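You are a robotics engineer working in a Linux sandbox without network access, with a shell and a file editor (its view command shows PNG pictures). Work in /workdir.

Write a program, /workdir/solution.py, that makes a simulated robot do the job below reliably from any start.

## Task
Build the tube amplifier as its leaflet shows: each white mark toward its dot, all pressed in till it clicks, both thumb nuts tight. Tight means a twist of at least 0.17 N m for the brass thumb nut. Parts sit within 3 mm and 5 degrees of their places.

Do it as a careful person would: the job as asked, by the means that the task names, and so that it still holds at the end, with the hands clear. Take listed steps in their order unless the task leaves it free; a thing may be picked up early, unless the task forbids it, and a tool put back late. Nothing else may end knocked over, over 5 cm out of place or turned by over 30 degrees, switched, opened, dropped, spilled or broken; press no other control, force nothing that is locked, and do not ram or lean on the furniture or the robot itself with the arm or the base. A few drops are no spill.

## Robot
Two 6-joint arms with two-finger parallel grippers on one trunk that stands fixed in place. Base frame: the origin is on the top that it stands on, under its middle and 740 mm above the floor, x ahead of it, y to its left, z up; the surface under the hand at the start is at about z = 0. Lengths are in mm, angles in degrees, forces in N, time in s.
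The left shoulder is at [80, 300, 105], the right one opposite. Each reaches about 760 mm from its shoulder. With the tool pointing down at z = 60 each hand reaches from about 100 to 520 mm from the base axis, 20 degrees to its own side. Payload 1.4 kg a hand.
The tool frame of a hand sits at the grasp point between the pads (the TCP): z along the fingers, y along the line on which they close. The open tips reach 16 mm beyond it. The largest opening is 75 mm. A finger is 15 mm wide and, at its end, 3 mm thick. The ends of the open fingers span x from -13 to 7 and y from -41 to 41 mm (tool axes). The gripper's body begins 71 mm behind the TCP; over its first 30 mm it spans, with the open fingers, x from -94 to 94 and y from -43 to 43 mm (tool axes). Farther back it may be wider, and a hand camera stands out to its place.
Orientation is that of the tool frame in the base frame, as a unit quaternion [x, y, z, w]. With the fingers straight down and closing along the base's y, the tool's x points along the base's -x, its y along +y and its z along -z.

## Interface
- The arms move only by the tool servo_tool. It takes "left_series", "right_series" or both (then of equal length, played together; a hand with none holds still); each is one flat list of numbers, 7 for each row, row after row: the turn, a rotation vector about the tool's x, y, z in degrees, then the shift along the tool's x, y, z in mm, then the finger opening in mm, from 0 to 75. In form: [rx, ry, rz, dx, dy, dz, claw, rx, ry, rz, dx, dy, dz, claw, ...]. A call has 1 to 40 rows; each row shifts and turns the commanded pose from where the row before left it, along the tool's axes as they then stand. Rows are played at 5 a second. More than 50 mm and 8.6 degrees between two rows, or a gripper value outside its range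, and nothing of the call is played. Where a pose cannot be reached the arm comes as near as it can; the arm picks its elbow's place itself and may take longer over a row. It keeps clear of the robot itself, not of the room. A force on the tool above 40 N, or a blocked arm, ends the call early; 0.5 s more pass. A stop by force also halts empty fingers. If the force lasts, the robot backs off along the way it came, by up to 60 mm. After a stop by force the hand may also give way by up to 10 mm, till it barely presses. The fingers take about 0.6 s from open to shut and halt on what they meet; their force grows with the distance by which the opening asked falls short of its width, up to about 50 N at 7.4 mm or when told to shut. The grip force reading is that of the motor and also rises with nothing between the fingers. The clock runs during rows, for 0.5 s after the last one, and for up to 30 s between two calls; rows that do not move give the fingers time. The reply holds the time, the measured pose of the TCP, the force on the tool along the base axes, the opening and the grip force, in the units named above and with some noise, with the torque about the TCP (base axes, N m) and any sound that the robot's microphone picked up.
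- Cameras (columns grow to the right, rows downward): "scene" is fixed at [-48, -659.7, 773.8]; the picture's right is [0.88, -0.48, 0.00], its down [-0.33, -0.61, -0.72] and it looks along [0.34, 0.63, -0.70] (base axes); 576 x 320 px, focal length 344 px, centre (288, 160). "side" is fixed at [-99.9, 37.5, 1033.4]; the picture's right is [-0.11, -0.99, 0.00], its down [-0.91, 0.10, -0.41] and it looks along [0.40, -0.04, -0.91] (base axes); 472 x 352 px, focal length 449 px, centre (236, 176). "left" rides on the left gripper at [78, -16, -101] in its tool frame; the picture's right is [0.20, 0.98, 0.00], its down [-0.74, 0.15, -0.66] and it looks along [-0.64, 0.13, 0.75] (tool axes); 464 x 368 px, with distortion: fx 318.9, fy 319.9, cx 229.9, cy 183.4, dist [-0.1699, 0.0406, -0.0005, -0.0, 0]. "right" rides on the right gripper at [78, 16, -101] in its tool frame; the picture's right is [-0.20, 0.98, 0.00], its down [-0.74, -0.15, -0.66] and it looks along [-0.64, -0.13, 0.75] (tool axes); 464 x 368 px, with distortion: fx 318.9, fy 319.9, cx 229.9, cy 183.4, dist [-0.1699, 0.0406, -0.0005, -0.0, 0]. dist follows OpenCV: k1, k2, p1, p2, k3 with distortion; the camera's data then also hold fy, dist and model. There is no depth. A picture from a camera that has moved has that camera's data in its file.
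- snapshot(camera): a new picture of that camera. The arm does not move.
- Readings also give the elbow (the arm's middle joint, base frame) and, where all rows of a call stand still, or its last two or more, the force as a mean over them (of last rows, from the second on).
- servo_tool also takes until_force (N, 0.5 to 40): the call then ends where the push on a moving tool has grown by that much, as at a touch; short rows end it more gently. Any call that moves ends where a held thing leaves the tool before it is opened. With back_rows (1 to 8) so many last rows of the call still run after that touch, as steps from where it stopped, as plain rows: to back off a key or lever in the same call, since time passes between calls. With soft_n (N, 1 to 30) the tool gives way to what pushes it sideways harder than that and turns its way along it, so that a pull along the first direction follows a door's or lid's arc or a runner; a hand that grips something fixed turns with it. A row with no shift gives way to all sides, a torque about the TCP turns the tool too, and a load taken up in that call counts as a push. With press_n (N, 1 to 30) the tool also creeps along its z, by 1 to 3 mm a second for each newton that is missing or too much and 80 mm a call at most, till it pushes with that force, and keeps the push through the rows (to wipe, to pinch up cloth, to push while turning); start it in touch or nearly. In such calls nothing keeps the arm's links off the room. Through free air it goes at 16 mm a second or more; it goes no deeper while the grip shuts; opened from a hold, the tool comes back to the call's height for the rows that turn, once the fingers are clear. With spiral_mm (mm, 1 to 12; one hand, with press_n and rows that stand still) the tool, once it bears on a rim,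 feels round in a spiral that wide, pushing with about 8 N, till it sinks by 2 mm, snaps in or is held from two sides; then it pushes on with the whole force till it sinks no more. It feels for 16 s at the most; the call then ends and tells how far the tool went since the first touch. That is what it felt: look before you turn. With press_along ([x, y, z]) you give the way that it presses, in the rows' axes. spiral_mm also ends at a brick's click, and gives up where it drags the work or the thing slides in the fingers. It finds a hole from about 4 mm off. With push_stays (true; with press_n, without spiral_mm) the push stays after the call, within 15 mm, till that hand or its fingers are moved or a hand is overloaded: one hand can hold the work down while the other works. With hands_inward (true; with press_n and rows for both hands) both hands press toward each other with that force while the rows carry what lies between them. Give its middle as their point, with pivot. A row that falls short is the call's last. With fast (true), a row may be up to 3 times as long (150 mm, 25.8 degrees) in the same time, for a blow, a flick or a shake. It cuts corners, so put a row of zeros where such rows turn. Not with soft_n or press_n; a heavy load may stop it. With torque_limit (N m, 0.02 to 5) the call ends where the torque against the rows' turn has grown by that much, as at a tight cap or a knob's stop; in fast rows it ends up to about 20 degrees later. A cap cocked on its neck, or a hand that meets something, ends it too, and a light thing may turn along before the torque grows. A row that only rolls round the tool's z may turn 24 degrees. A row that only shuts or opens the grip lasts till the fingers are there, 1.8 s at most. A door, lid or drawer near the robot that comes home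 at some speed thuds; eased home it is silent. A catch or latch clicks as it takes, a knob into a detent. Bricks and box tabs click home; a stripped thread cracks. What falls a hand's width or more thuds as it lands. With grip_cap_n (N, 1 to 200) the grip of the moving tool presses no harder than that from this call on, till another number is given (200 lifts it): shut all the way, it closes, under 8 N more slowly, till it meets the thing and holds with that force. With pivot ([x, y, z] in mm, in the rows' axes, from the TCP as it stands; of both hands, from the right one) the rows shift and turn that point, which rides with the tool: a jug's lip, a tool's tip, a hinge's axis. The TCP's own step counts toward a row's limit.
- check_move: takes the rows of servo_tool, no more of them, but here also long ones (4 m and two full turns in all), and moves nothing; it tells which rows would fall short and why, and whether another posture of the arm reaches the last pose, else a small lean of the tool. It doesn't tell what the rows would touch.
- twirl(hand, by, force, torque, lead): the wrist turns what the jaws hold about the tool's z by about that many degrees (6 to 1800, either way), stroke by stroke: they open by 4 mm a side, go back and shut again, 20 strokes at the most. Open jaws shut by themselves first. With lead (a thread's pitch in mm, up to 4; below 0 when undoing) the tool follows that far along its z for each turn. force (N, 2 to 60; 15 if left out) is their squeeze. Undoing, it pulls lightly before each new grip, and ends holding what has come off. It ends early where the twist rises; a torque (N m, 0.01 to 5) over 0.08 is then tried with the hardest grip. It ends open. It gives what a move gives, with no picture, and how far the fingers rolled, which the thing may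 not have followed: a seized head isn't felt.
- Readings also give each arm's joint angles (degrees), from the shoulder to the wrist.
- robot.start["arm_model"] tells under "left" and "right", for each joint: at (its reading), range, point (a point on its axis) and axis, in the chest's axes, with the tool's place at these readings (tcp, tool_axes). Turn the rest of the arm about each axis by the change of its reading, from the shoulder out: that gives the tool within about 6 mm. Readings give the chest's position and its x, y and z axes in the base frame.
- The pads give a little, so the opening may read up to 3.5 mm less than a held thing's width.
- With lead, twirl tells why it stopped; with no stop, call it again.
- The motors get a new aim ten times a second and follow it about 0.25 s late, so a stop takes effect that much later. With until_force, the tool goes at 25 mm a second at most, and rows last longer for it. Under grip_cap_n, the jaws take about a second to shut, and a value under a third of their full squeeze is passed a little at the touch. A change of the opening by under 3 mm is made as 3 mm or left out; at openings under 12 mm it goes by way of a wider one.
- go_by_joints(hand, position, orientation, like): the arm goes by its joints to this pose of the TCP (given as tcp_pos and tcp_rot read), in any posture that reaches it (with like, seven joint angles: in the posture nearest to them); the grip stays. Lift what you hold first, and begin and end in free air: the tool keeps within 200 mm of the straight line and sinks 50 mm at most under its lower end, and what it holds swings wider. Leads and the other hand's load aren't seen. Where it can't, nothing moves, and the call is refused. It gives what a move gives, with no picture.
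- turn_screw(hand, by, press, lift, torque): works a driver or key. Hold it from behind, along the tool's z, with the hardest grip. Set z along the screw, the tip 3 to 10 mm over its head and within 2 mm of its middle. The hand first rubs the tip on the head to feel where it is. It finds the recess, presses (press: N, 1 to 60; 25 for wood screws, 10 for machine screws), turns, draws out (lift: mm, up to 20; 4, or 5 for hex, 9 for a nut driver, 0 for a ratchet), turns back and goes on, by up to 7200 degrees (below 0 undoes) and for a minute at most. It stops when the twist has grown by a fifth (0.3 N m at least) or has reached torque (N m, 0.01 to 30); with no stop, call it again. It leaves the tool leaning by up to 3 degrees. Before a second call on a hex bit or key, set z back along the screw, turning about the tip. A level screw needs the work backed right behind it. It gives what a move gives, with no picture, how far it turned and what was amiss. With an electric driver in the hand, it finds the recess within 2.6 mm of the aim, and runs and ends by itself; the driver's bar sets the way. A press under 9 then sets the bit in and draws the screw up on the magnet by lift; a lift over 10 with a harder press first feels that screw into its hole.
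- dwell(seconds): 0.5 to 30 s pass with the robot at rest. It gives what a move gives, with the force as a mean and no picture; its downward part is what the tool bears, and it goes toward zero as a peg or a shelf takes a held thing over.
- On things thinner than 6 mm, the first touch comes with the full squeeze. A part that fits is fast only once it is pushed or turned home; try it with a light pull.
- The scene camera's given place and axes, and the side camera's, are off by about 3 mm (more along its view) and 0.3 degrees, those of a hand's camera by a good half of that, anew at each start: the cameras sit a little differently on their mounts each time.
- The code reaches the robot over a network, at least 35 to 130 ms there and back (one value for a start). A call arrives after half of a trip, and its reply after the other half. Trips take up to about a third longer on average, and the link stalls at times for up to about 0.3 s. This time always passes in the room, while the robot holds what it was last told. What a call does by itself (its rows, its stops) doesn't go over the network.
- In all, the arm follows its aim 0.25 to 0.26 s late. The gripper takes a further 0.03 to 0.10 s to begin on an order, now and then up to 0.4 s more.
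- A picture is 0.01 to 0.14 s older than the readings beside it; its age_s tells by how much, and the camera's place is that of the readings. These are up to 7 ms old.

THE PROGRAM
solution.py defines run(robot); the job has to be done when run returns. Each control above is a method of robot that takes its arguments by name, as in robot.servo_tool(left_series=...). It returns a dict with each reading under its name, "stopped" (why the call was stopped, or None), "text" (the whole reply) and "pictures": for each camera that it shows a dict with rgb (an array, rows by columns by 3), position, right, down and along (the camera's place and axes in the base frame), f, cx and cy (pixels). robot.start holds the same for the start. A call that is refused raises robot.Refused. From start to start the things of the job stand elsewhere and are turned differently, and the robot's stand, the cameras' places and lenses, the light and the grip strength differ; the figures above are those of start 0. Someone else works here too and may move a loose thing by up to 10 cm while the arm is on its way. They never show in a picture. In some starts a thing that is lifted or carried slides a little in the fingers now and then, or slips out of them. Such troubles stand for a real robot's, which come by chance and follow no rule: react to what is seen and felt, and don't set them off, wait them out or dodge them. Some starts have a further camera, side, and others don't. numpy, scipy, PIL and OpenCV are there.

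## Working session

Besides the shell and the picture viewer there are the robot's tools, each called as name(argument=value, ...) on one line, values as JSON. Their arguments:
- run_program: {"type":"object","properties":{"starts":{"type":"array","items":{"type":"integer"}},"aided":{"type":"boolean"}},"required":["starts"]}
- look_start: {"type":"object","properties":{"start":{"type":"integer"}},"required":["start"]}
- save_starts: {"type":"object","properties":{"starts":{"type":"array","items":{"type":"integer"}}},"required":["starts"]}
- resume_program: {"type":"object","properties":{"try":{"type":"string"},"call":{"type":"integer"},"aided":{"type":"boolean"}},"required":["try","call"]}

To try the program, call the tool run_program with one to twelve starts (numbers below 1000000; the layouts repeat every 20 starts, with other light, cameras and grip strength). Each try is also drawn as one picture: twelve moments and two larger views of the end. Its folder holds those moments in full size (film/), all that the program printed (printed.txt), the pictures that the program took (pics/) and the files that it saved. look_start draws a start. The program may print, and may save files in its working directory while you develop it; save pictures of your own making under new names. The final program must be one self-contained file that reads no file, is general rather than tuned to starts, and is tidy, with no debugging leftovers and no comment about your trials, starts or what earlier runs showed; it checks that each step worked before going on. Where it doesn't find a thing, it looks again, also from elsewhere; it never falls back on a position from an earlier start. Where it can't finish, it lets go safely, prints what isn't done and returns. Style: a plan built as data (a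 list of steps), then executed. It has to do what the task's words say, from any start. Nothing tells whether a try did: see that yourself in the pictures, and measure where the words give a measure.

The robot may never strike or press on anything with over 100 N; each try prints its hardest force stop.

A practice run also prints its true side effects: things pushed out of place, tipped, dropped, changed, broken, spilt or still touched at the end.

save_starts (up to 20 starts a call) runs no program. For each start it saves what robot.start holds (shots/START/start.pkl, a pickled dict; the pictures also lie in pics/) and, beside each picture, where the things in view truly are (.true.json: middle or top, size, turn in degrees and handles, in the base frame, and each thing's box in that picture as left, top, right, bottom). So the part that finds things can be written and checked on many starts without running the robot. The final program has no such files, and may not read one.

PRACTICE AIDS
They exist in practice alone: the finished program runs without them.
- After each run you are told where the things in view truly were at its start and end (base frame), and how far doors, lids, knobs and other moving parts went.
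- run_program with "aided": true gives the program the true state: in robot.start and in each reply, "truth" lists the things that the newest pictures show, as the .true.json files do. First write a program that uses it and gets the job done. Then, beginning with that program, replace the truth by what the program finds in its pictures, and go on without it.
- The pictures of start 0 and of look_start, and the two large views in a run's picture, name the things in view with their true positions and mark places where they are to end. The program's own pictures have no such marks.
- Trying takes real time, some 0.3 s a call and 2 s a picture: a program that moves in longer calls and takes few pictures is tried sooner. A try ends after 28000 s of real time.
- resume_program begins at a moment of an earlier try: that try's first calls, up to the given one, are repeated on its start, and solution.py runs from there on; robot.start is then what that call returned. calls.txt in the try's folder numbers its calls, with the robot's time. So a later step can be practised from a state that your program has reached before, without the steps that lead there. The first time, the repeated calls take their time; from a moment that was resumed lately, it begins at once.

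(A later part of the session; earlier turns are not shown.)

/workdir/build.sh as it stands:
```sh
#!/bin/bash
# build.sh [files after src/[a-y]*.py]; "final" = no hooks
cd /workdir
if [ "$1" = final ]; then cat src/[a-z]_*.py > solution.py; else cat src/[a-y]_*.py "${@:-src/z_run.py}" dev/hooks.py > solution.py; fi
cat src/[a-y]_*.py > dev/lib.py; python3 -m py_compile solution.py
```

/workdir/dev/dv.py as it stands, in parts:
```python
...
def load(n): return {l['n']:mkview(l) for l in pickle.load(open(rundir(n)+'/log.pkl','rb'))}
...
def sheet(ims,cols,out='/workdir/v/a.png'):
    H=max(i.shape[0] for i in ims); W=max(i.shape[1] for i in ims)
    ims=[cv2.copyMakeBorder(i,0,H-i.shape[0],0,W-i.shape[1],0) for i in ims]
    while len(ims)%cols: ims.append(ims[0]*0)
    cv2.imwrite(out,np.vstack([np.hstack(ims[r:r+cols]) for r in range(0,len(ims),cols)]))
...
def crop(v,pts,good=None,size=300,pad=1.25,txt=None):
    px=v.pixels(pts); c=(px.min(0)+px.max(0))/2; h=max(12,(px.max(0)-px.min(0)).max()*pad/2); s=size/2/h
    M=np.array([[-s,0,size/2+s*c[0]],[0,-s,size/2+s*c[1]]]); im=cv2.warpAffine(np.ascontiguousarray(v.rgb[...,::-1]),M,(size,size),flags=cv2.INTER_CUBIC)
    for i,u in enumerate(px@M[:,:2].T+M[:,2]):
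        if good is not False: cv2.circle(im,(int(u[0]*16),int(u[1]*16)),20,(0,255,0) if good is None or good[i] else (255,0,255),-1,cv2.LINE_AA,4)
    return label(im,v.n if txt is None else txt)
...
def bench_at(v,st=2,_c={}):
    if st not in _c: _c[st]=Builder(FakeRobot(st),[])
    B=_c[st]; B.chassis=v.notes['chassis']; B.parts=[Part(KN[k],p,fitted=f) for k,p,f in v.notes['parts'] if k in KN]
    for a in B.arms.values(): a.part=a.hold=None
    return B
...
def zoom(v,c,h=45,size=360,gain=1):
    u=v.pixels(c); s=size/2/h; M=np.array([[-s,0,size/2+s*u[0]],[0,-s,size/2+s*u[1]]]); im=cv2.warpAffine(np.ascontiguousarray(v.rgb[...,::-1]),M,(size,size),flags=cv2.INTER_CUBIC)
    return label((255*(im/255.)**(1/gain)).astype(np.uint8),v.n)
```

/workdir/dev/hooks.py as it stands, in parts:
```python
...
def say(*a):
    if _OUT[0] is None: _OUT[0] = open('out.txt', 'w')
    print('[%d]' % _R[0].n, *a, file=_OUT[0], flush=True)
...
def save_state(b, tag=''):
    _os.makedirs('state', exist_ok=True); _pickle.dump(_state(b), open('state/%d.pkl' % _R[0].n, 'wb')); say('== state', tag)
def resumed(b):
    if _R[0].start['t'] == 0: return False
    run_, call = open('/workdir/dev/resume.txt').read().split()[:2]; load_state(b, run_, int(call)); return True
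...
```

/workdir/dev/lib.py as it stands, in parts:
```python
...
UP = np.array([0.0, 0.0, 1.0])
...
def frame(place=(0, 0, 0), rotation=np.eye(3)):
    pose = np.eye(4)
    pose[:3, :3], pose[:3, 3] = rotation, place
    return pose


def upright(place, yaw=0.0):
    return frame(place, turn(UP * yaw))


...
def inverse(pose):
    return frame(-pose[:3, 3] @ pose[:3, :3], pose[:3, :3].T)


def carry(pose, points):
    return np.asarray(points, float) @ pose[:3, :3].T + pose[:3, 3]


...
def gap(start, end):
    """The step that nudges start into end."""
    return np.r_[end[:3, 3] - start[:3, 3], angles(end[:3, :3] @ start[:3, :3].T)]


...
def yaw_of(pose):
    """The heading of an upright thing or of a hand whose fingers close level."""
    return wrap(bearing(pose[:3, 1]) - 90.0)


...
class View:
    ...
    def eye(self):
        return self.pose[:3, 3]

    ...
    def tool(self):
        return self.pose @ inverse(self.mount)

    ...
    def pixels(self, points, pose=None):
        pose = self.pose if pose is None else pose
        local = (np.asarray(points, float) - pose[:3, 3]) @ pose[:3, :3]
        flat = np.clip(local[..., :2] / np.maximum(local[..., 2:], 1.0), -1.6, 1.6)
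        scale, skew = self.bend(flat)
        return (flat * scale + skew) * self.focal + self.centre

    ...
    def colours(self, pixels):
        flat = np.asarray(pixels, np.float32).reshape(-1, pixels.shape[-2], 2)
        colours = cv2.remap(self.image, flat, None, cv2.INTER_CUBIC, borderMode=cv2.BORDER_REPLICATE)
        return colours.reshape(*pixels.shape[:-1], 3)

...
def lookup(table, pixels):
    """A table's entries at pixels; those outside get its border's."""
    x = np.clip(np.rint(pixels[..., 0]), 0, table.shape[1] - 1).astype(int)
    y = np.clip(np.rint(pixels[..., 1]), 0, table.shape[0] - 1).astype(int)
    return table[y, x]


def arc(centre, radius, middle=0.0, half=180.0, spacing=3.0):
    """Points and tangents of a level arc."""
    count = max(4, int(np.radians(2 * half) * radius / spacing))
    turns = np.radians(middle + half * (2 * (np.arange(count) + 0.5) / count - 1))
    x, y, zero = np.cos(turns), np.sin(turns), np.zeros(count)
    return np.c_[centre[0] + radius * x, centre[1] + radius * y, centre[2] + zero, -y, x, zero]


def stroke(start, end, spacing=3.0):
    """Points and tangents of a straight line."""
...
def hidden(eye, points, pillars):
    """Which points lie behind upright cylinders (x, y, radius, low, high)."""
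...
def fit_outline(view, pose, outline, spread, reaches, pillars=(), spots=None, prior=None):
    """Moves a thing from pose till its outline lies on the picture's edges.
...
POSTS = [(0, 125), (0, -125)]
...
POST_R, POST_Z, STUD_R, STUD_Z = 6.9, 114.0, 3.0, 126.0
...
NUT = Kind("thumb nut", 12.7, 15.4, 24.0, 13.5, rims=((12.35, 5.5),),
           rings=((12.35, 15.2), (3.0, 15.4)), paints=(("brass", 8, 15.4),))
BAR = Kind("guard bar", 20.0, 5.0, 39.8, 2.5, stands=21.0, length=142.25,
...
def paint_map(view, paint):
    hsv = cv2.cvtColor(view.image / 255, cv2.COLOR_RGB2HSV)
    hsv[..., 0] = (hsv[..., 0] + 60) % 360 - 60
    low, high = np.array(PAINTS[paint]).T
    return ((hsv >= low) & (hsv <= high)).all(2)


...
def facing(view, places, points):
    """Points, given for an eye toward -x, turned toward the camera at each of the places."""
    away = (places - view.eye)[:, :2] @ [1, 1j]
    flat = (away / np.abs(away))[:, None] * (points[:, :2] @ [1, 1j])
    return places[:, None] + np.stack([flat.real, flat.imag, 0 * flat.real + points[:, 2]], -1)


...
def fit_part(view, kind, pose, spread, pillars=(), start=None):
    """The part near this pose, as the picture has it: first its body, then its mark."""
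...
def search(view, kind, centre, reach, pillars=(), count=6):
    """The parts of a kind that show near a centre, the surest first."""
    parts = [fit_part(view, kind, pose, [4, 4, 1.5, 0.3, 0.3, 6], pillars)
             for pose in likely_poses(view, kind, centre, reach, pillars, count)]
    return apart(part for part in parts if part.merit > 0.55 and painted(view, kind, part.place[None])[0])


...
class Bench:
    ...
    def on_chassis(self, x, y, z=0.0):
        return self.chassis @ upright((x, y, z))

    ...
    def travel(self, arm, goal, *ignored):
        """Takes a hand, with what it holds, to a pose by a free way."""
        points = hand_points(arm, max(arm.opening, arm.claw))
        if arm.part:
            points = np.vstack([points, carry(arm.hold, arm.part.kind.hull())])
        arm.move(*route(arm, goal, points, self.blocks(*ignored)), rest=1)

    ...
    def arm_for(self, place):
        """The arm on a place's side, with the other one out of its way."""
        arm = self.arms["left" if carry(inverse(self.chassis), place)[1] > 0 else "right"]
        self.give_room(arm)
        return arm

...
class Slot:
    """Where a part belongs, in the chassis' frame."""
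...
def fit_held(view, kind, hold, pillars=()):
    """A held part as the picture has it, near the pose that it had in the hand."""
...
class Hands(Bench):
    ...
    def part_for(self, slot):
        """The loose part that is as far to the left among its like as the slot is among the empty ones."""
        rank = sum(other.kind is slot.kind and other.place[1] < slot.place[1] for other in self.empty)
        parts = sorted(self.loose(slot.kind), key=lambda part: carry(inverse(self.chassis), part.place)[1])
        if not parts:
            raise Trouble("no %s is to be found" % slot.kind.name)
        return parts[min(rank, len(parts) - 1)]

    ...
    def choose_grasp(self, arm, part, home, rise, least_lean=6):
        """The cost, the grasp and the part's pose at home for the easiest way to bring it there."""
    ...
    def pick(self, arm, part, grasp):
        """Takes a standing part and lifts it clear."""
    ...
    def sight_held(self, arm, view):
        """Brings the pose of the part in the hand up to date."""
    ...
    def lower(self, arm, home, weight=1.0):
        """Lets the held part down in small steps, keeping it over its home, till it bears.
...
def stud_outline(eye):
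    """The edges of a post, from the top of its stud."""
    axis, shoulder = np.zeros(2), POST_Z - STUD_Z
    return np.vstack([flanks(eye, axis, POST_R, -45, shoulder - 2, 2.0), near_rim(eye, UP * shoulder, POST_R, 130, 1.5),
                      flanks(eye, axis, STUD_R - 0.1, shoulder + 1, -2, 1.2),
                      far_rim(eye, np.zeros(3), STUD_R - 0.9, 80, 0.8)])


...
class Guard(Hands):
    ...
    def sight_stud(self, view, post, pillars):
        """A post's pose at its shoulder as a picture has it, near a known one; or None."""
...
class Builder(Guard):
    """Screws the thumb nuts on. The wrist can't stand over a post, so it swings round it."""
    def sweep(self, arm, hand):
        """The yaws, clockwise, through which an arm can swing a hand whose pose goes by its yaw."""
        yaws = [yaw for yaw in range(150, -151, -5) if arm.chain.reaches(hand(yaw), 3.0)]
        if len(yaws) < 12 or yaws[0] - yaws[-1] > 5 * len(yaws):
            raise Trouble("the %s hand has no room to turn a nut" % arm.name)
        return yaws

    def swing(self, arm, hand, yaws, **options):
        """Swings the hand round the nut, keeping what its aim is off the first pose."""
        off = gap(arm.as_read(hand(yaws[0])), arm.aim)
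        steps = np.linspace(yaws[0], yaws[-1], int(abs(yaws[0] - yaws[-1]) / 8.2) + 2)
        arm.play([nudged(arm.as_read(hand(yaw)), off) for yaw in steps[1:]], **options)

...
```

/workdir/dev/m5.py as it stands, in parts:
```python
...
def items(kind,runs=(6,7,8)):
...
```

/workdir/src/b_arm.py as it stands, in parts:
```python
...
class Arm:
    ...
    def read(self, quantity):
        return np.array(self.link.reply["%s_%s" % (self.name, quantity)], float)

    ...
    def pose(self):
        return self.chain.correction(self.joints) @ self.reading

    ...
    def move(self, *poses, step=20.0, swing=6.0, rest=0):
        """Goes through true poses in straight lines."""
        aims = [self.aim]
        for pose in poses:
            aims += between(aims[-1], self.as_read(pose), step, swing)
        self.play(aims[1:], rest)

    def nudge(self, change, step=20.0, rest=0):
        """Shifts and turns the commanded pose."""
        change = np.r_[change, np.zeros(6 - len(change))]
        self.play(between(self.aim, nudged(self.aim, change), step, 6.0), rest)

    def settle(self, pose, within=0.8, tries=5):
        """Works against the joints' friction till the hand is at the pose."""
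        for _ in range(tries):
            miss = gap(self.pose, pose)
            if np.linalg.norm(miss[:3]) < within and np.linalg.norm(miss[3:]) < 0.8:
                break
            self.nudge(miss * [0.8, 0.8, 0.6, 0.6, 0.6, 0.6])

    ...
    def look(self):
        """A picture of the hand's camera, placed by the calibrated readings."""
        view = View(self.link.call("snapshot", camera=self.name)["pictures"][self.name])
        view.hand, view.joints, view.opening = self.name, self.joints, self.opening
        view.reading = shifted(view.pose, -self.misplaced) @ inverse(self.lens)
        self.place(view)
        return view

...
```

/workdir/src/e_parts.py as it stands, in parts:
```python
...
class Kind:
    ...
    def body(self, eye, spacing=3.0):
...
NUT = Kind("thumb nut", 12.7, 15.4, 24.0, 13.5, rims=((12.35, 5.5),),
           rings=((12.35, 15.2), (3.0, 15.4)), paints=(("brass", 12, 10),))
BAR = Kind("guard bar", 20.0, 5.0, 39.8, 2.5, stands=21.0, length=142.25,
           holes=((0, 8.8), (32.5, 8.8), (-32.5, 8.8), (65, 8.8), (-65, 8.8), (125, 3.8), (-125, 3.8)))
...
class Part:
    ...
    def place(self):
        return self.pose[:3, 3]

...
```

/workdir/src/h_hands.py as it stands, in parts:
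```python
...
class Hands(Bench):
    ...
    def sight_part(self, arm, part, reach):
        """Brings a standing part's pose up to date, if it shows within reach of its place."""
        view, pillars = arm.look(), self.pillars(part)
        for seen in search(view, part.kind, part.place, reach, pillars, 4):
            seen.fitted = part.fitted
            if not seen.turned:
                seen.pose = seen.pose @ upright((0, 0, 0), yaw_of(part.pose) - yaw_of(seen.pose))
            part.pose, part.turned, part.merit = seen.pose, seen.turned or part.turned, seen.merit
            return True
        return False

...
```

```bash
cd /workdir; awk '$1>=827 && $1<=831 || $1>=845 && $1<=849 || $1>=898 && $1<=902' runs/032_start0/io.txt | cut -c1-150; ./p <<'E'
ims=[]
for st,ns in {0:[820,838,856,874,891],3:[762,779,795,811,829]}.items():
    V=load((32,st))
    for n in ns:
        v=V[min(V,key=lambda k:abs(k-n))]; B=bench_at(v); P=v.tool@v.notes['hold']
        post=B.on_chassis(*POSTS[1],POST_Z); f=fit_held(v,NUT,v.notes['hold'])
        pil=[(*post[:2,3],19,post[2,3],post[2,3]+5),f.pillar]
        s=B.sight_stud(v,post,pil); S=s@frame(UP*12); o=stud_outline(carry(inverse(S),v.eye)); o=carry(S,o[:,:3]); o=o[~hidden(v.eye,o,pil)]
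        pts=np.vstack([carry(f.pose,NUT.body(carry(inverse(f.pose),v.eye))[:,:3]),o])
        ims.append(crop(v,pts,None,380,1.1))
        T=[t for t in v.truth if 'nut' in t['name'] and t['centre'][2]>150]; bar=[t for t in v.truth if 'chassis' in t['name']]
        print(st,v.n,gap(s,f.pose)[:5],T and (T[0]['centre'],T[0]['tilt']),bar and (bar[0]['centre'],bar[0]['yaw']))
sheet(ims,5)
E
```

```text
827 1057.7 servo right 2 {} [356.9, -166.2, 199.1] F [1.8, 0.4, 3.1] M [-0.03, 0.04, 0.03] g 24.6 49.9
828 1058.6 servo right 1 {} [356.9, -166.2, 199.1] F [1.8, 0.4, 2.7] M [-0.04, 0.05, -0.01] g 24.6 49.5
829 1061.8 servo right 13 {} [353.3, -163.2, 197.7] F [-1.7, -1.5, -1.5] M [0.06, -0.03, 0.05] g 24.6 49.6
830 1063.1 servo right 3 {} [354.6, -163.9, 205.4] F [-2.0, -1.0, -2.5] M [0.02, -0.03, -0.01] g 24.6 50.0
831 1064.1 servo right 1 {} [351.5, -164.1, 204.9] F [-3.8, -2.5, -5.6] M [0.05, -0.12, -0.03] g 24.6 50.3
845 1077.9 servo right 2 {} [355.9, -167.6, 199.0] F [4.1, 0.4, 4.6] M [-0.09, 0.11, -0.05] g 24.5 49.4
846 1078.8 servo right 1 {} [355.8, -167.3, 198.8] F [0.3, 0.6, 1.3] M [-0.05, 0.05, -0.02] g 24.5 49.2
847 1082.2 servo right 13 {} [354.6, -165.9, 197.6] F [-2.4, -2.6, -3.6] M [0.08, 0.0, 0.05] g 24.5 50.1
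848 1083.4 servo right 3 {} [355.0, -166.1, 207.0] F [-1.1, -1.0, -2.4] M [0.0, 0.0, 0.02] g 24.5 49.7
849 1084.5 servo right 2 {} [351.8, -165.0, 205.1] F [-4.2, -2.9, -5.1] M [-0.03, -0.08, 0.06] g 24.5 50.3
898 1137.6 servo right 2 {} [357.0, -164.6, 198.7] F [-1.0, 0.0, 0.8] M [-0.02, -0.03, 0.04] g 24.5 50.1
899 1138.5 servo right 1 {} [356.9, -164.4, 198.8] F [-1.6, -0.2, 0.6] M [-0.01, -0.03, -0.01] g 24.4 50.6
900 1141.7 servo right 13 {} [357.8, -163.1, 196.8] F [-3.6, -3.3, -3.0] M [-0.07, -0.06, 0.13] g 24.1 49.7
901 1142.9 servo right 3 {} [358.2, -163.0, 197.5] F [-1.1, -1.8, -6.2] M [0.24, -0.11, 0.01] g 23.3 50.1
902 1144.0 servo right 2 {} [358.3, -163.2, 197.1] F [1.8, 2.8, 1.8] M [-0.35, 0.2, -0.01] g 23.3 50.6
0 820 [-2.01 -0.65 21.37 -0.21  0.39] [] ([355.0, -30.0, 97.0], -90.0)
0 838 [ 0.23 -1.01 20.87 -0.47  0.1 ] [] ([355.0, -30.0, 97.0], -90.0)
0 856 [-0.07 -0.63 20.59 -0.24  0.06] [] ([355.0, -30.0, 97.0], -90.0)
0 874 [-3.06 -2.04 18.81 -0.02  0.17] [] ([355.0, -30.0, 97.0], -90.0)
0 891 [-0.9   0.19 19.98 -0.25  0.11] [] ([355.0, -30.0, 97.0], -90.0)
3 762 [-2.09 -2.12 20.75 -0.41 -0.2 ] [] ([349.0, -38.0, 97.0], -89.0)
3 778 [ 0.61 -0.69 20.06 -0.33 -0.47] [] ([349.0, -38.0, 97.0], -89.0)
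3 794 [ 1.95  0.6  20.4  -0.53 -0.13] [] ([349.0, -38.0, 97.0], -89.0)
3 810 [-1.31 -0.84 19.36 -0.37 -0.01] [] ([349.0, -38.0, 97.0], -89.0)
3 827 [-0.24  0.36 19.46 -0.68 -0.49] [] ([349.0, -38.0, 97.0], -89.0)
```

View /workdir/v/a.png

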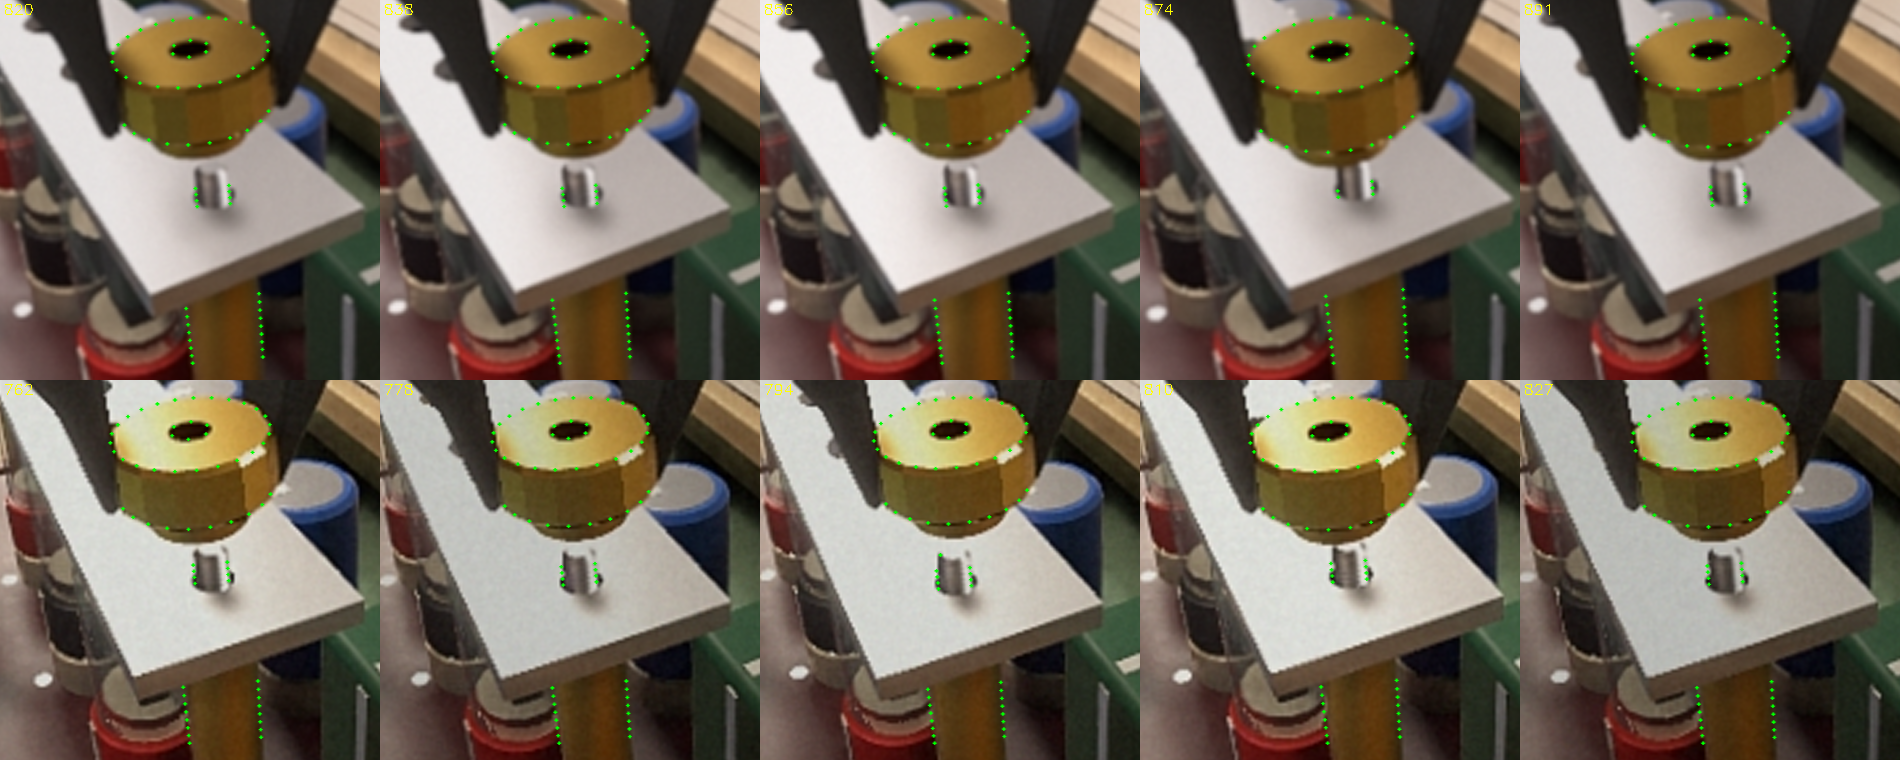

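```bash
cd /workdir; grep "== state" runs/032_start0/out.txt | tail -6; cat > dev/y5.py <<'E'
def run(robot):
    b = Builder(robot, [])
    resumed(b)
    slot = Slot(NUT, POSTS[1], 119, 7); home = b.on_chassis(*slot.place, slot.seat)
    nut = b.part_for(slot); arm = b.arm_for(home[:3, 3])
    _, grasp, _ = b.choose_grasp(arm, nut, home, 20, 28)
    b.pick(arm, nut, grasp)
    def hand(yaw, rise):
        spin = yaw - yaw_of(inverse(arm.hold))
        return post @ upright((x, y, BAR.height + rise), spin) @ inverse(arm.hold)
    post, x, y = b.on_chassis(*slot.place, POST_Z), 0, 0
    yaws = b.sweep(arm, lambda yaw: hand(yaw, 16)); say(yaws[0], yaws[-1])
    b.travel(arm, hand(yaws[3], 25)); save_state(b, 'over')
    for x, y in [(0, 0), (0, 0), (0, 1.5), (0, 3), (1.5, 1.5), (-1.5, 1.5), (0, 4.5), (0, -1.5)]:
        for rise in (16, 10):
            view = arm.look(); b.sight_held(arm, view)
            bar = (*post[:2, 3], BAR.radius - 1, post[2, 3], post[2, 3] + BAR.height)
            seen = b.sight_stud(view, post, [bar, Part(NUT, view.tool @ arm.hold).pillar])
            post = post if seen is None else seen
            arm.move(hand(yaws[0], rise), step=6)
            arm.settle(hand(yaws[0], rise), 1.0, 3)
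        b.lower(arm, hand(yaws[0], 0) @ arm.hold, 5.0)
        n = len(yaws) // 2
        arm.look(); say('A', x, y, gap(post, arm.pose @ arm.hold))
        b.swing(arm, lambda yaw: hand(yaw, 6), yaws[:n + 1]); arm.look(); say('B', gap(post, arm.pose @ arm.hold))
        b.swing(arm, lambda yaw: hand(yaw, 6), yaws[n:]); arm.look(); say('C', gap(post, arm.pose @ arm.hold))
        low = arm.pose[2, 3]
        arm.nudge(UP * 11, step=4)
        say('  pulled', x, y, arm.pose[2, 3] - low, arm.read('contact_force'))
        if arm.pose[2, 3] - low < 2.5:
            arm.nudge(UP * -3, step=4)
            b.swing(arm, lambda yaw: hand(yaw, 6), [yaws[-1], yaws[0] + 2], rest=1)
            arm.nudge(UP * 5, step=4)
            say('  undone', arm.pose[2, 3] - low)
            if arm.pose[2, 3] - low < 2.5: return
            arm.move(hand(yaws[0], 16), step=4)
        else:
            arm.move(hand(yaws[-1], 16), step=4)
            b.swing(arm, lambda yaw: hand(yaw, 16), yaws[::-1])
E
./build.sh dev/y5.py
```

```text
[760] == state 15
[776] == state bar picked
[803] == state 16
[902] == state caught
[1023] == state 17
[1137] == state caught
```

```bash
cd /workdir; echo "032_start0 803" > dev/resume.txt
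```

```text
(no output)
```

resume_program(try="032_start0", call=803, aided=true)

```text
start 0: the program ran to its end; ended at 1036 s after 5 calls; force stops 0; side effects: none; picture: runs/033_start0/film.png
truly, at the start (base frame, mm): amplifier chassis middle [355.0, -30.0, 97.0], turned -90.0 degrees; guard bar middle [203.0, -30.0, 24.0], turned -90.0 degrees; output transformer middle [420.0, 348.0, 47.0], turned -73.0 degrees; can capacitor middle [420.0, 273.0, 49.0], turned -87.0 degrees; red-based power tube middle [420.0, 198.0, 58.0], turned -101.0 degrees; control knob middle [265.0, 348.0, 20.0], turned -115.0 degrees; output transformer middle [420.0, -333.0, 47.0], turned -68.0 degrees; can capacitor middle [420.0, -408.0, 49.0], turned -82.0 degrees; red-based power tube middle [420.0, -258.0, 58.0], turned -96.0 degrees; control knob middle [265.0, -408.0, 20.0], turned -110.0 degrees; black-based rectifier tube middle [345.0, -258.0, 64.0], turned -63.0 degrees; small tube middle [345.0, 198.0, 37.0], turned -77.0 degrees; tube shield middle [265.0, 273.0, 36.0], turned -91.0 degrees; small tube middle [345.0, 273.0, 37.0], turned -105.0 degrees; tube shield middle [265.0, -333.0, 36.0], turned -119.0 degrees; small tube middle [345.0, -333.0, 37.0], turned -72.0 degrees
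truly, at the end (base frame, mm): amplifier chassis middle [355.0, -30.0, 97.0], turned -90.0 degrees; guard bar middle [357.0, -30.0, 177.0], turned -90.0 degrees; output transformer middle [417.0, 85.0, 96.0], turned -89.0 degrees; can capacitor middle [417.0, 10.0, 98.0], turned -90.0 degrees; red-based power tube middle [357.0, 35.0, 107.0], turned -91.0 degrees; control knob middle [293.0, 95.0, 72.0], turned -91.0 degrees; output transformer middle [417.0, -145.0, 96.0], turned -91.0 degrees; can capacitor middle [417.0, -70.0, 98.0], turned -89.0 degrees; red-based power tube middle [357.0, -95.0, 107.0], turned -90.0 degrees; control knob middle [293.0, -155.0, 72.0], turned -90.0 degrees; black-based rectifier tube middle [357.0, -30.0, 113.0], turned -91.0 degrees; small tube middle [295.0, -30.0, 88.0], turned -75.0 degrees; tube shield middle [295.0, 26.0, 93.0], turned -81.0 degrees; small tube middle [295.0, 26.0, 88.0], turned -95.0 degrees; tube shield middle [295.0, -86.0, 93.0], turned -129.0 degrees; small tube middle [295.0, -86.0, 88.0], turned -83.0 degrees
```

```bash
cd /workdir; grep -v "down\|held\|post" runs/033_start0/out.txt | cut -c1-150
```

```text
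[806]   seen 0.98 [ 1.2 -0.  -0.2 -0.1 -0.   0. ]
[808] CRASH Traceback (most recent call last):
  File "solution.py", line 1927, in run
    try: _run(r)
         ~~~~^^^
  File "solution.py", line 1826, in run
    b.pick(arm, nut, grasp)
    ~~~~~~^^^^^^^^^^^^^^^^^
  File "solution.py", line 1397, in pick
    raise Trouble("the %s is not where it was" % kind.name)
<run_path>.Trouble: the thumb nut is not where it was

[808] real 13 cpu 3
```

```bash
cd /workdir
./p <<'E'
rows=[]
for run in [(32,s) for s in (0,1,3,4,5,6,7,8)]+[33]:
    V=load(run)
    for n,v in V.items():
        w=v.notes['where']
        if not v.notes['parts']: continue
        if w.startswith('sight_part'):
            for k,P,f in v.notes['parts']:
                if k=='thumb nut' and np.linalg.norm(P[:3,3]-v.tool[:3,3])<60:
                    q=fit_part(v,NUT,P,[4,4,1.5,.3,.3,6])
                    if q.merit<.6: continue
                    out=[]
                    for r,z in((8,15.4),(12,10)):
                        px=v.pixels(facing(v,q.place[None],arc(UP*z,r,180,60,r/3)[:,:3]))
                        hsv=cv2.cvtColor(v.colours(px).clip(0,255)/255,cv2.COLOR_RGB2HSV)[0]; out+=list(np.median(hsv,0))+[lookup(paint_map(v,'brass'),px).mean()]
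                    rows.append([run if run==33 else run[1],n,f]+out)
R=np.array(rows)
for s in np.unique(R[:,0]):
    for f in(0,1):
        X=R[(R[:,0]==s)&(R[:,2]==f)]
        if len(X): print(s,f,len(X),'min',X[:,3:].min(0),'max',X[:,3:].max(0))
E
```

```text
0.0 0 4 min [34.8   0.72  0.48  1.   52.49  0.5   0.15  0.  ] max [37.82  0.76  0.56  1.   59.86  0.64  0.21  1.  ]
0.0 1 16 min [35.76  0.63  0.65  0.67 37.37  0.7   0.36  1.  ] max [38.85  0.66  0.94  1.   41.29  0.79  0.44  1.  ]
1.0 0 6 min [36.42  0.71  0.49  1.   53.36  0.52  0.15  0.17] max [40.34  0.77  0.75  1.   60.54  0.69  0.25  0.67]
1.0 1 8 min [39.89  0.21  0.91  0.   37.72  0.73  0.42  1.  ] max [59.9   0.61  1.    0.67 44.72  0.78  0.47  1.  ]
3.0 0 3 min [38.21  0.73  0.57  1.   54.88  0.57  0.14  0.17] max [38.86  0.73  0.62  1.   60.37  0.63  0.16  0.83]
3.0 1 2 min [31.1   0.08  0.32  0.   36.91  0.7   0.42  0.83] max [68.09  0.81  0.9   0.5  37.58  0.72  0.43  0.83]
4.0 0 4 min [33.84  0.72  0.62  1.   49.67  0.54  0.19  0.33] max [35.54  0.78  0.87  1.   54.24  0.6   0.22  1.  ]
4.0 1 7 min [25.71  0.11  0.37  0.   34.98  0.73  0.51  1.  ] max [60.24  0.84  1.    0.5  36.34  0.78  0.59  1.  ]
5.0 0 3 min [35.71  0.73  0.58  1.   52.34  0.53  0.16  0.33] max [36.31  0.75  0.66  1.   57.41  0.59  0.21  0.67]
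5.0 1 24 min [27.58  0.23  0.28  0.   36.11  0.73  0.45  1.  ] max [48.47  0.91  1.    1.   38.98  0.77  0.52  1.  ]
6.0 0 4 min [37.85  0.69  0.48  1.   58.87  0.53  0.1   0.  ] max [40.04  0.75  0.59  1.   65.33  0.62  0.16  0.33]
6.0 1 9 min [30.5   0.49  0.19  0.33 38.16  0.73  0.31  0.83] max [44.7   0.89  0.86  1.   42.16  0.79  0.41  1.  ]
7.0 0 4 min [35.59  0.71  0.56  1.   54.85  0.53  0.14  0.  ] max [36.5   0.75  0.59  1.   57.26  0.56  0.2   0.5 ]
7.0 1 1 min [57.44  0.08  1.    0.   34.25  0.72  0.49  0.83] max [57.44  0.08  1.    0.   34.25  0.72  0.49  0.83]
8.0 0 8 min [38.19  0.66  0.5   1.   58.59  0.42  0.17  0.  ] max [43.69  0.73  0.8   1.   72.8   0.57  0.25  0.5 ]
8.0 1 2 min [48.12  0.03  1.    0.   42.83  0.7   0.46  0.83] max [60.04  0.48  1.    0.33 46.55  0.71  0.48  1.  ]
33.0 0 1 min [37.55  0.72  0.56  1.   59.54  0.54  0.15  0.17] max [37.55  0.72  0.56  1.   59.54  0.54  0.15  0.17]
```

```bash
cd /workdir; ./p <<'E'
sub('src/e_parts.py','paints=(("brass", 12, 10),))','paints=(("brass", 8, 15.4),))')
sub('src/h_hands.py','''        """Brings a standing part's pose up to date, if it shows within reach of its place."""
        view, pillars = arm.look(), self.pillars(part)
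        for seen in search(view, part.kind, part.place, reach, pillars, 4):
            seen.fitted = part.fitted
''','''        """Brings a standing part's pose up to date, if it shows within reach of its place.

        Within a few millimetres the outline is enough: glare may hide the part's colour.
        """
        kind = part.kind if reach > 10 else replace(part.kind, paints=())
        for seen in search(arm.look(), kind, part.place, reach, self.pillars(part), 4):
''')
E
./build.sh dev/y5.py
```

```text
(no output)
```

resume_program(try="032_start0", call=803, aided=true)

```text
start 0: the program ran to its end; ended at 1236 s after 202 calls; force stops 0; side effects: tube nut1 is still touched; picture: runs/034_start0/film.png
truly, at the start (base frame, mm): amplifier chassis middle [355.0, -30.0, 97.0], turned -90.0 degrees; guard bar middle [203.0, -30.0, 24.0], turned -90.0 degrees; output transformer middle [420.0, 348.0, 47.0], turned -73.0 degrees; can capacitor middle [420.0, 273.0, 49.0], turned -87.0 degrees; red-based power tube middle [420.0, 198.0, 58.0], turned -101.0 degrees; control knob middle [265.0, 348.0, 20.0], turned -115.0 degrees; output transformer middle [420.0, -333.0, 47.0], turned -68.0 degrees; can capacitor middle [420.0, -408.0, 49.0], turned -82.0 degrees; red-based power tube middle [420.0, -258.0, 58.0], turned -96.0 degrees; control knob middle [265.0, -408.0, 20.0], turned -110.0 degrees; black-based rectifier tube middle [345.0, -258.0, 64.0], turned -63.0 degrees; small tube middle [345.0, 198.0, 37.0], turned -77.0 degrees; tube shield middle [265.0, 273.0, 36.0], turned -91.0 degrees; small tube middle [345.0, 273.0, 37.0], turned -105.0 degrees; tube shield middle [265.0, -333.0, 36.0], turned -119.0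 degrees; small tube middle [345.0, -333.0, 37.0], turned -72.0 degrees
truly, at the end (base frame, mm): amplifier chassis middle [352.0, -31.0, 97.0], turned -91.0 degrees; guard bar middle [354.0, -31.0, 177.0], turned -91.0 degrees; output transformer middle [416.0, 82.0, 96.0], turned -90.0 degrees; can capacitor middle [415.0, 7.0, 98.0], turned -91.0 degrees; red-based power tube middle [355.0, 34.0, 107.0], turned -92.0 degrees; control knob middle [293.0, 95.0, 72.0], turned -93.0 degrees; output transformer middle [412.0, -148.0, 96.0], turned -92.0 degrees; can capacitor middle [413.0, -73.0, 98.0], turned -90.0 degrees; red-based power tube middle [353.0, -96.0, 107.0], turned -91.0 degrees; control knob middle [288.0, -155.0, 72.0], turned -91.0 degrees; black-based rectifier tube middle [354.0, -31.0, 113.0], turned -92.0 degrees; small tube middle [292.0, -30.0, 88.0], turned -76.0 degrees; tube shield middle [293.0, 26.0, 93.0], turned -82.0 degrees; small tube middle [293.0, 26.0, 88.0], turned -96.0 degrees; tube shield middle [291.0, -86.0, 93.0], turned -130.0 degrees; small tube middle [291.0, -86.0, 88.0], turned -84.0 degrees
```

```bash
cd /workdir; grep -v "down\|held\|post" runs/034_start0/out.txt | cut -c1-150
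```

```text
[806]   seen 0.95 [ 0.9  0.1 -0.1 -0.  -0.   0. ]
[808]   seen 0.98 [ 0.9 -0.6 -0.4 -0.   0.  -0. ]
[813] 75 -25
[814] == state over
[829] A 0 0 [-0.5 -1.  11.5 -0.5 -0.6 91.9]
[831] B [-0.6  2.2 11.3  0.9 -0.8 42.5]
[833] C [ 3.6  0.1 11.1  1.  -1.3 -7.7]
[834]   pulled 0 0 1.4700261788789817 [ 1.1 -0.8 -3. ]
[837]   undone 10.726005373657955
[852] A 0 0 [ 0.   0.3 11.5 -0.2 -0.3 92. ]
[854] B [ 0.5  2.2 11.4  0.8 -0.8 42.5]
[856] C [ 2.6  1.1 10.6  0.4 -1.3 -6.9]
[857]   pulled 0 0 0.38950048370995205 [-0.4 -1.4 -7.6]
[860]   undone 10.433602079208896
[876] A 0 1.5 [ 0.7  1.9 11.6 -0.7 -0.4 92. ]
[878] B [ 2.8  3.7 10.5  0.5 -1.  42.3]
[880] C [ 2.2  1.  11.   0.1 -1.  -7.2]
[881]   pulled 0 1.5 0.12077308765407224 [-3.4 -4.6 -9.9]
[884]   undone 9.668746732192574
[900] A 0 3 [ 0.4  3.1 11.5 -0.8 -1.2 91.8]
[902] B [ 2.8  3.4 11.  -0.3 -1.3 42.3]
[904] C [ 1.9  1.5 10.4 -0.2 -1.1 -7.5]
[905]   pulled 0 3 0.5290092709409748 [ -2.2  -4.9 -10.4]
[908]   undone 10.776205715046132
[910]   SLID [ 0.4 -0.3  0.5 -0.1  2.   0. ]
[924] A 1.5 1.5 [ 1.1  1.7 11.3 -0.7 -0.  92. ]
[926] B [ 1.8  2.9 11.1  0.1 -0.9 42.7]
[928] C [ 3.6 -0.8 10.6 -0.  -1.2 -7. ]
[929]   pulled 1.5 1.5 0.35100290520284716 [-1.2 -1.9 -7.1]
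[932]   undone 10.112044120864567
[948] A -1.5 1.5 [-1.6  1.6 11.3 -1.  -0.4 91.9]
[950] B [ 0.1  2.4 11.1  0.4 -0.7 42.7]
[952] C [ 3.1 -0.4 10.6  0.2 -1.3 -7.8]
[953]   pulled -1.5 1.5 0.32518262189822167 [-0.6 -2.6 -7.4]
[956]   undone 8.645710937858126
[973] A 0 4.5 [ 0.3  4.2 10.9 -1.1 -0.6 92. ]
[975] B [ 2.3  5.6 10.9 -0.3 -0.9 42.2]
[977] C [ 3.2  1.3 10.4 -0.4 -1.4 -7.7]
[978]   pulled 0 4.5 0.07207910401228901 [-2.5 -4.1 -8.9]
[981]   undone 8.0508288108297
[998] A 0 -1.5 [ 0.3 -1.2 10.9 -0.8 -0.1 92.2]
[1000] B [ 0.2  1.  11.   0.7 -0.7 42.3]
[1002] C [ 1.3  0.5 10.9  1.3 -1.1 -7.6]
[1003]   pulled 0 -1.5 5.5832843442343005 [-0.5 -1.4 -1.3]
[1005] real 461 cpu 4
```

```bash
cd /workdir; ./p <<'E'
V=load(34); ims=[]
for n in (998,829,876,900,973,1000,831,878,904,1002):
    v=V[n]; P=v.tool@v.notes['hold']
    ims.append(zoom(v,P[:3,3]-UP*2,62,380))
sheet(ims,5)
E
```

```text
(no output)
```

View /workdir/v/a.png

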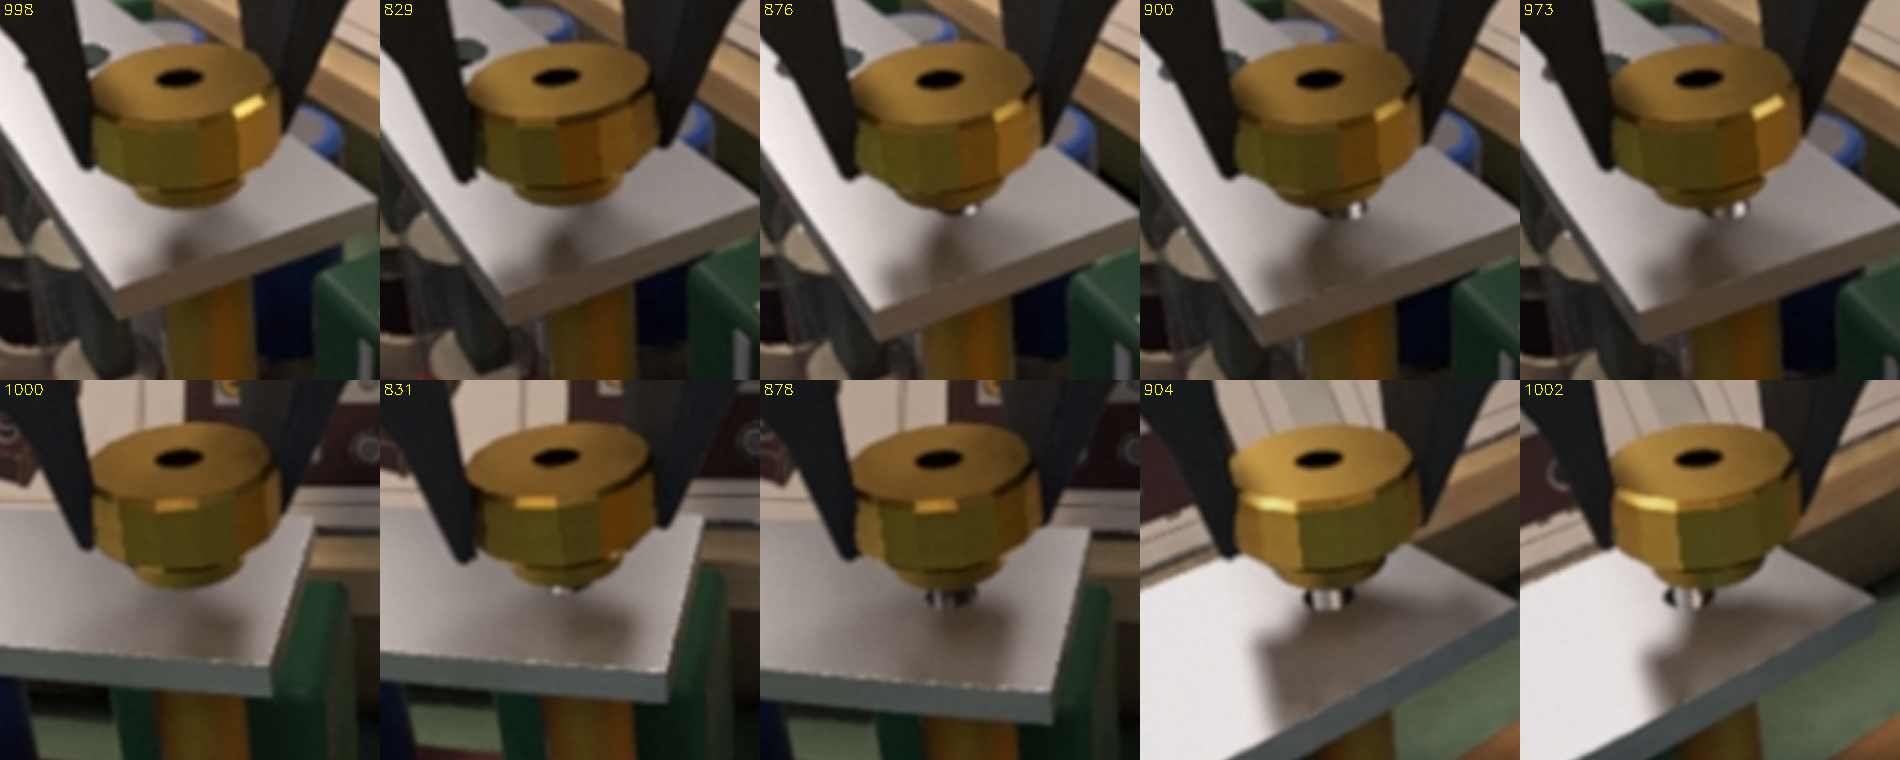

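```bash
cd /workdir
cat > dev/n1.py <<'E'
def end2(eye, side):
    hole = POSTS[0][1]
    shape = BAR.body(eye, 2.0)
    shape = shape[shape[:, 1] * side > 50] - [0, side * hole, 0, 0, 0, 0]
    tip = side * (BAR.length - hole)
    lows = []
    if (eye[1] - tip) * side > 10: lows.append(stroke((-BAR.radius, tip, 0.2), (BAR.radius, tip, 0.2), 2.0))
    if eye[0] < -BAR.radius - 10: lows.append(stroke((-BAR.radius, tip, 0.2), (-BAR.radius, -side * 60, 0.2), 5.0))
    return np.vstack([shape] + lows)
def barfit(v, post, pil, side, spread=(3, 3, 1, .3, .3, .5)):
    return fit_outline(v, post, lambda e: end2(e, side), spread, (12, 8, 5, 3, 2), pil)
E
./p <<'E'
exec(open('n1.py').read())
V=load(34); ims=[]
for n,v in V.items():
    if n<815: continue
    B=bench_at(v); post=B.on_chassis(*POSTS[1],POST_Z); f=fit_held(v,NUT,v.notes['hold'])
    b=barfit(v,post,[f.pillar],-1)
    print(n,round(yaw_of(v.tool)),b.count,round(b.support,2),gap(post,b.pose),'nut-hole',gap(b.pose,f.pose)[:3], 'caught' if n in(833,856,878,880,902,904,928,952,977) else '')
    if n in(815,820,829,831,833,900,904,998): ims.append(crop(v,carry(b.pose,end2(carry(inverse(b.pose),v.eye),-1)[:,:3]),None,450,1.1))
sheet(ims,4)
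E
```

```text
815 60 101 0.95 [ 0.42  1.93  0.83 -0.2  -0.15  0.22] nut-hole [-7.41 -0.88 25.01] 
820 75 82 0.85 [ 0.75  1.64  0.87 -0.1  -0.04  0.18] nut-hole [-2.38 -2.15 19.63] 
829 75 78 0.91 [ 1.24  0.91  0.97  0.02 -0.04  0.1 ] nut-hole [-3.6  -3.76 10.23] 
831 25 75 0.76 [ 1.    1.49  0.04 -0.07 -0.01  0.04] nut-hole [-2.77 -1.18 10.5 ] 
833 -25 71 0.99 [ 0.67 -0.33  0.49  0.02 -0.15  0.01] nut-hole [ 1.54 -1.1   9.61] caught
839 75 80 0.9 [ 0.08  1.87  1.01 -0.04 -0.07  0.21] nut-hole [-3.78 -1.79 15.61] 
844 75 85 0.88 [ 0.56  1.32  0.98 -0.07 -0.03  0.06] nut-hole [-3.37 -2.4  19.89] 
852 75 73 0.86 [ 0.75  0.62  0.79  0.07 -0.02  0.06] nut-hole [-2.63 -2.42  9.82] 
854 25 78 0.79 [ 0.62  1.    0.16 -0.08 -0.04 -0.  ] nut-hole [-1.57 -0.97 10.35] 
856 -24 76 0.99 [-0.05 -0.2   0.69  0.05 -0.16 -0.04] nut-hole [ 1.6  -1.39  9.54] caught
862 75 80 0.9 [-0.53  1.73  0.99 -0.09 -0.08  0.08] nut-hole [-4.36 -2.94 15.98] 
867 75 82 0.85 [ 0.16  0.32  0.83 -0.07 -0.03 -0.11] nut-hole [-3.54 -0.54 19.16] 
876 75 71 0.86 [-0.13  0.31  1.14  0.02 -0.03 -0.05] nut-hole [-1.48 -1.19  9.73] 
878 25 78 0.75 [-0.95  0.66  0.02 -0.04 -0.08 -0.22] nut-hole [1.84 0.17 9.82] caught
880 -24 75 0.99 [-0.8  -0.35  0.42  0.08 -0.2  -0.14] nut-hole [ 1.57 -1.57  9.47] caught
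886 75 78 0.89 [-1.33  1.28  0.95 -0.08 -0.03 -0.1 ] nut-hole [-3.73 -1.96 14.1 ] 
891 75 81 0.84 [-0.58  0.17  0.83 -0.06 -0.05 -0.22] nut-hole [-2.34  0.66 19.37] 
900 75 70 0.85 [-0.82 -0.03  0.83  0.01 -0.04 -0.19] nut-hole [-1.57  0.1   9.87] 
902 25 81 0.78 [-2.04  0.75  0.11  0.04 -0.07 -0.36] nut-hole [ 2.2  -0.05  9.63] caught
904 -25 75 0.99 [-2.07  0.15  0.27  0.08 -0.2  -0.18] nut-hole [ 1.69 -1.86  9.31] caught
910 75 83 0.86 [-2.41  1.52  0.93 -0.12  0.01 -0.08] nut-hole [-2.01  0.21 17.15] 
915 75 81 0.84 [-1.81  0.64  0.76 -0.05 -0.02 -0.28] nut-hole [-2.02 -2.45 19.21] 
924 75 70 0.85 [-1.8   0.38  0.88  0.11 -0.03 -0.28] nut-hole [-1.34 -1.23  9.71] 
926 26 77 0.77 [-1.78  0.91  0.1   0.03 -0.1  -0.33] nut-hole [-0.35 -0.57 10.34] 
928 -24 76 0.96 [-2.2  -1.23  0.41  0.17 -0.17 -0.38] nut-hole [ 2.12 -2.    9.29] caught
934 75 82 0.87 [-3.28  1.22  0.81 -0.09  0.   -0.25] nut-hole [-2.84 -2.   17.37] 
939 75 86 0.88 [-2.67  0.16  0.96 -0.04 -0.04 -0.45] nut-hole [-4.53 -0.37 20.77] 
948 75 77 0.92 [-2.93  0.42  0.87  0.04 -0.05 -0.42] nut-hole [-4.04 -1.75  9.79] 
950 26 77 0.77 [-2.21  0.29 -0.09  0.01 -0.08 -0.49] nut-hole [-2.41 -0.54 10.48] 
952 -25 78 0.97 [-3.58 -0.73  0.18  0.17 -0.16 -0.39] nut-hole [ 2.14 -1.93  9.51] caught
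958 75 80 0.91 [-4.32  1.31  0.82 -0.04 -0.01 -0.42] nut-hole [-6.65 -2.5  14.46] 
963 75 80 0.82 [-3.27 -0.09  0.64 -0.03  0.01 -0.6 ] nut-hole [-2.67  2.68 19.09] 
973 75 71 0.86 [-3.46  0.23  0.51  0.03  0.01 -0.48] nut-hole [-1.75  0.39  9.63] 
975 25 78 0.76 [-3.48  0.56  0.08  0.06 -0.14 -0.51] nut-hole [ 0.23  1.35 10.15] 
977 -25 76 0.96 [-4.23  0.09  0.32  0.17 -0.17 -0.39] nut-hole [ 2.55 -2.45  9.01] caught
983 75 82 0.88 [-4.74  0.11  0.65 -0.06  0.05 -0.7 ] nut-hole [-3.92  0.02 16.02] 
988 75 76 0.83 [-4.81  1.3   0.75 -0.06  0.01 -0.47] nut-hole [-3.74 -5.55 18.39] 
998 75 74 0.87 [-4.23  0.06  0.78  0.14  0.01 -0.65] nut-hole [-3.26 -4.5   9.69] 
1000 25 85 0.86 [-3.85  0.25 -0.24  0.1  -0.11 -0.74] nut-hole [-3.55 -3.09 10.44] 
1002 -25 72 0.97 [-4.72 -0.17  0.56  0.14 -0.2  -0.34] nut-hole [-1.12 -3.24  9.95] 
```

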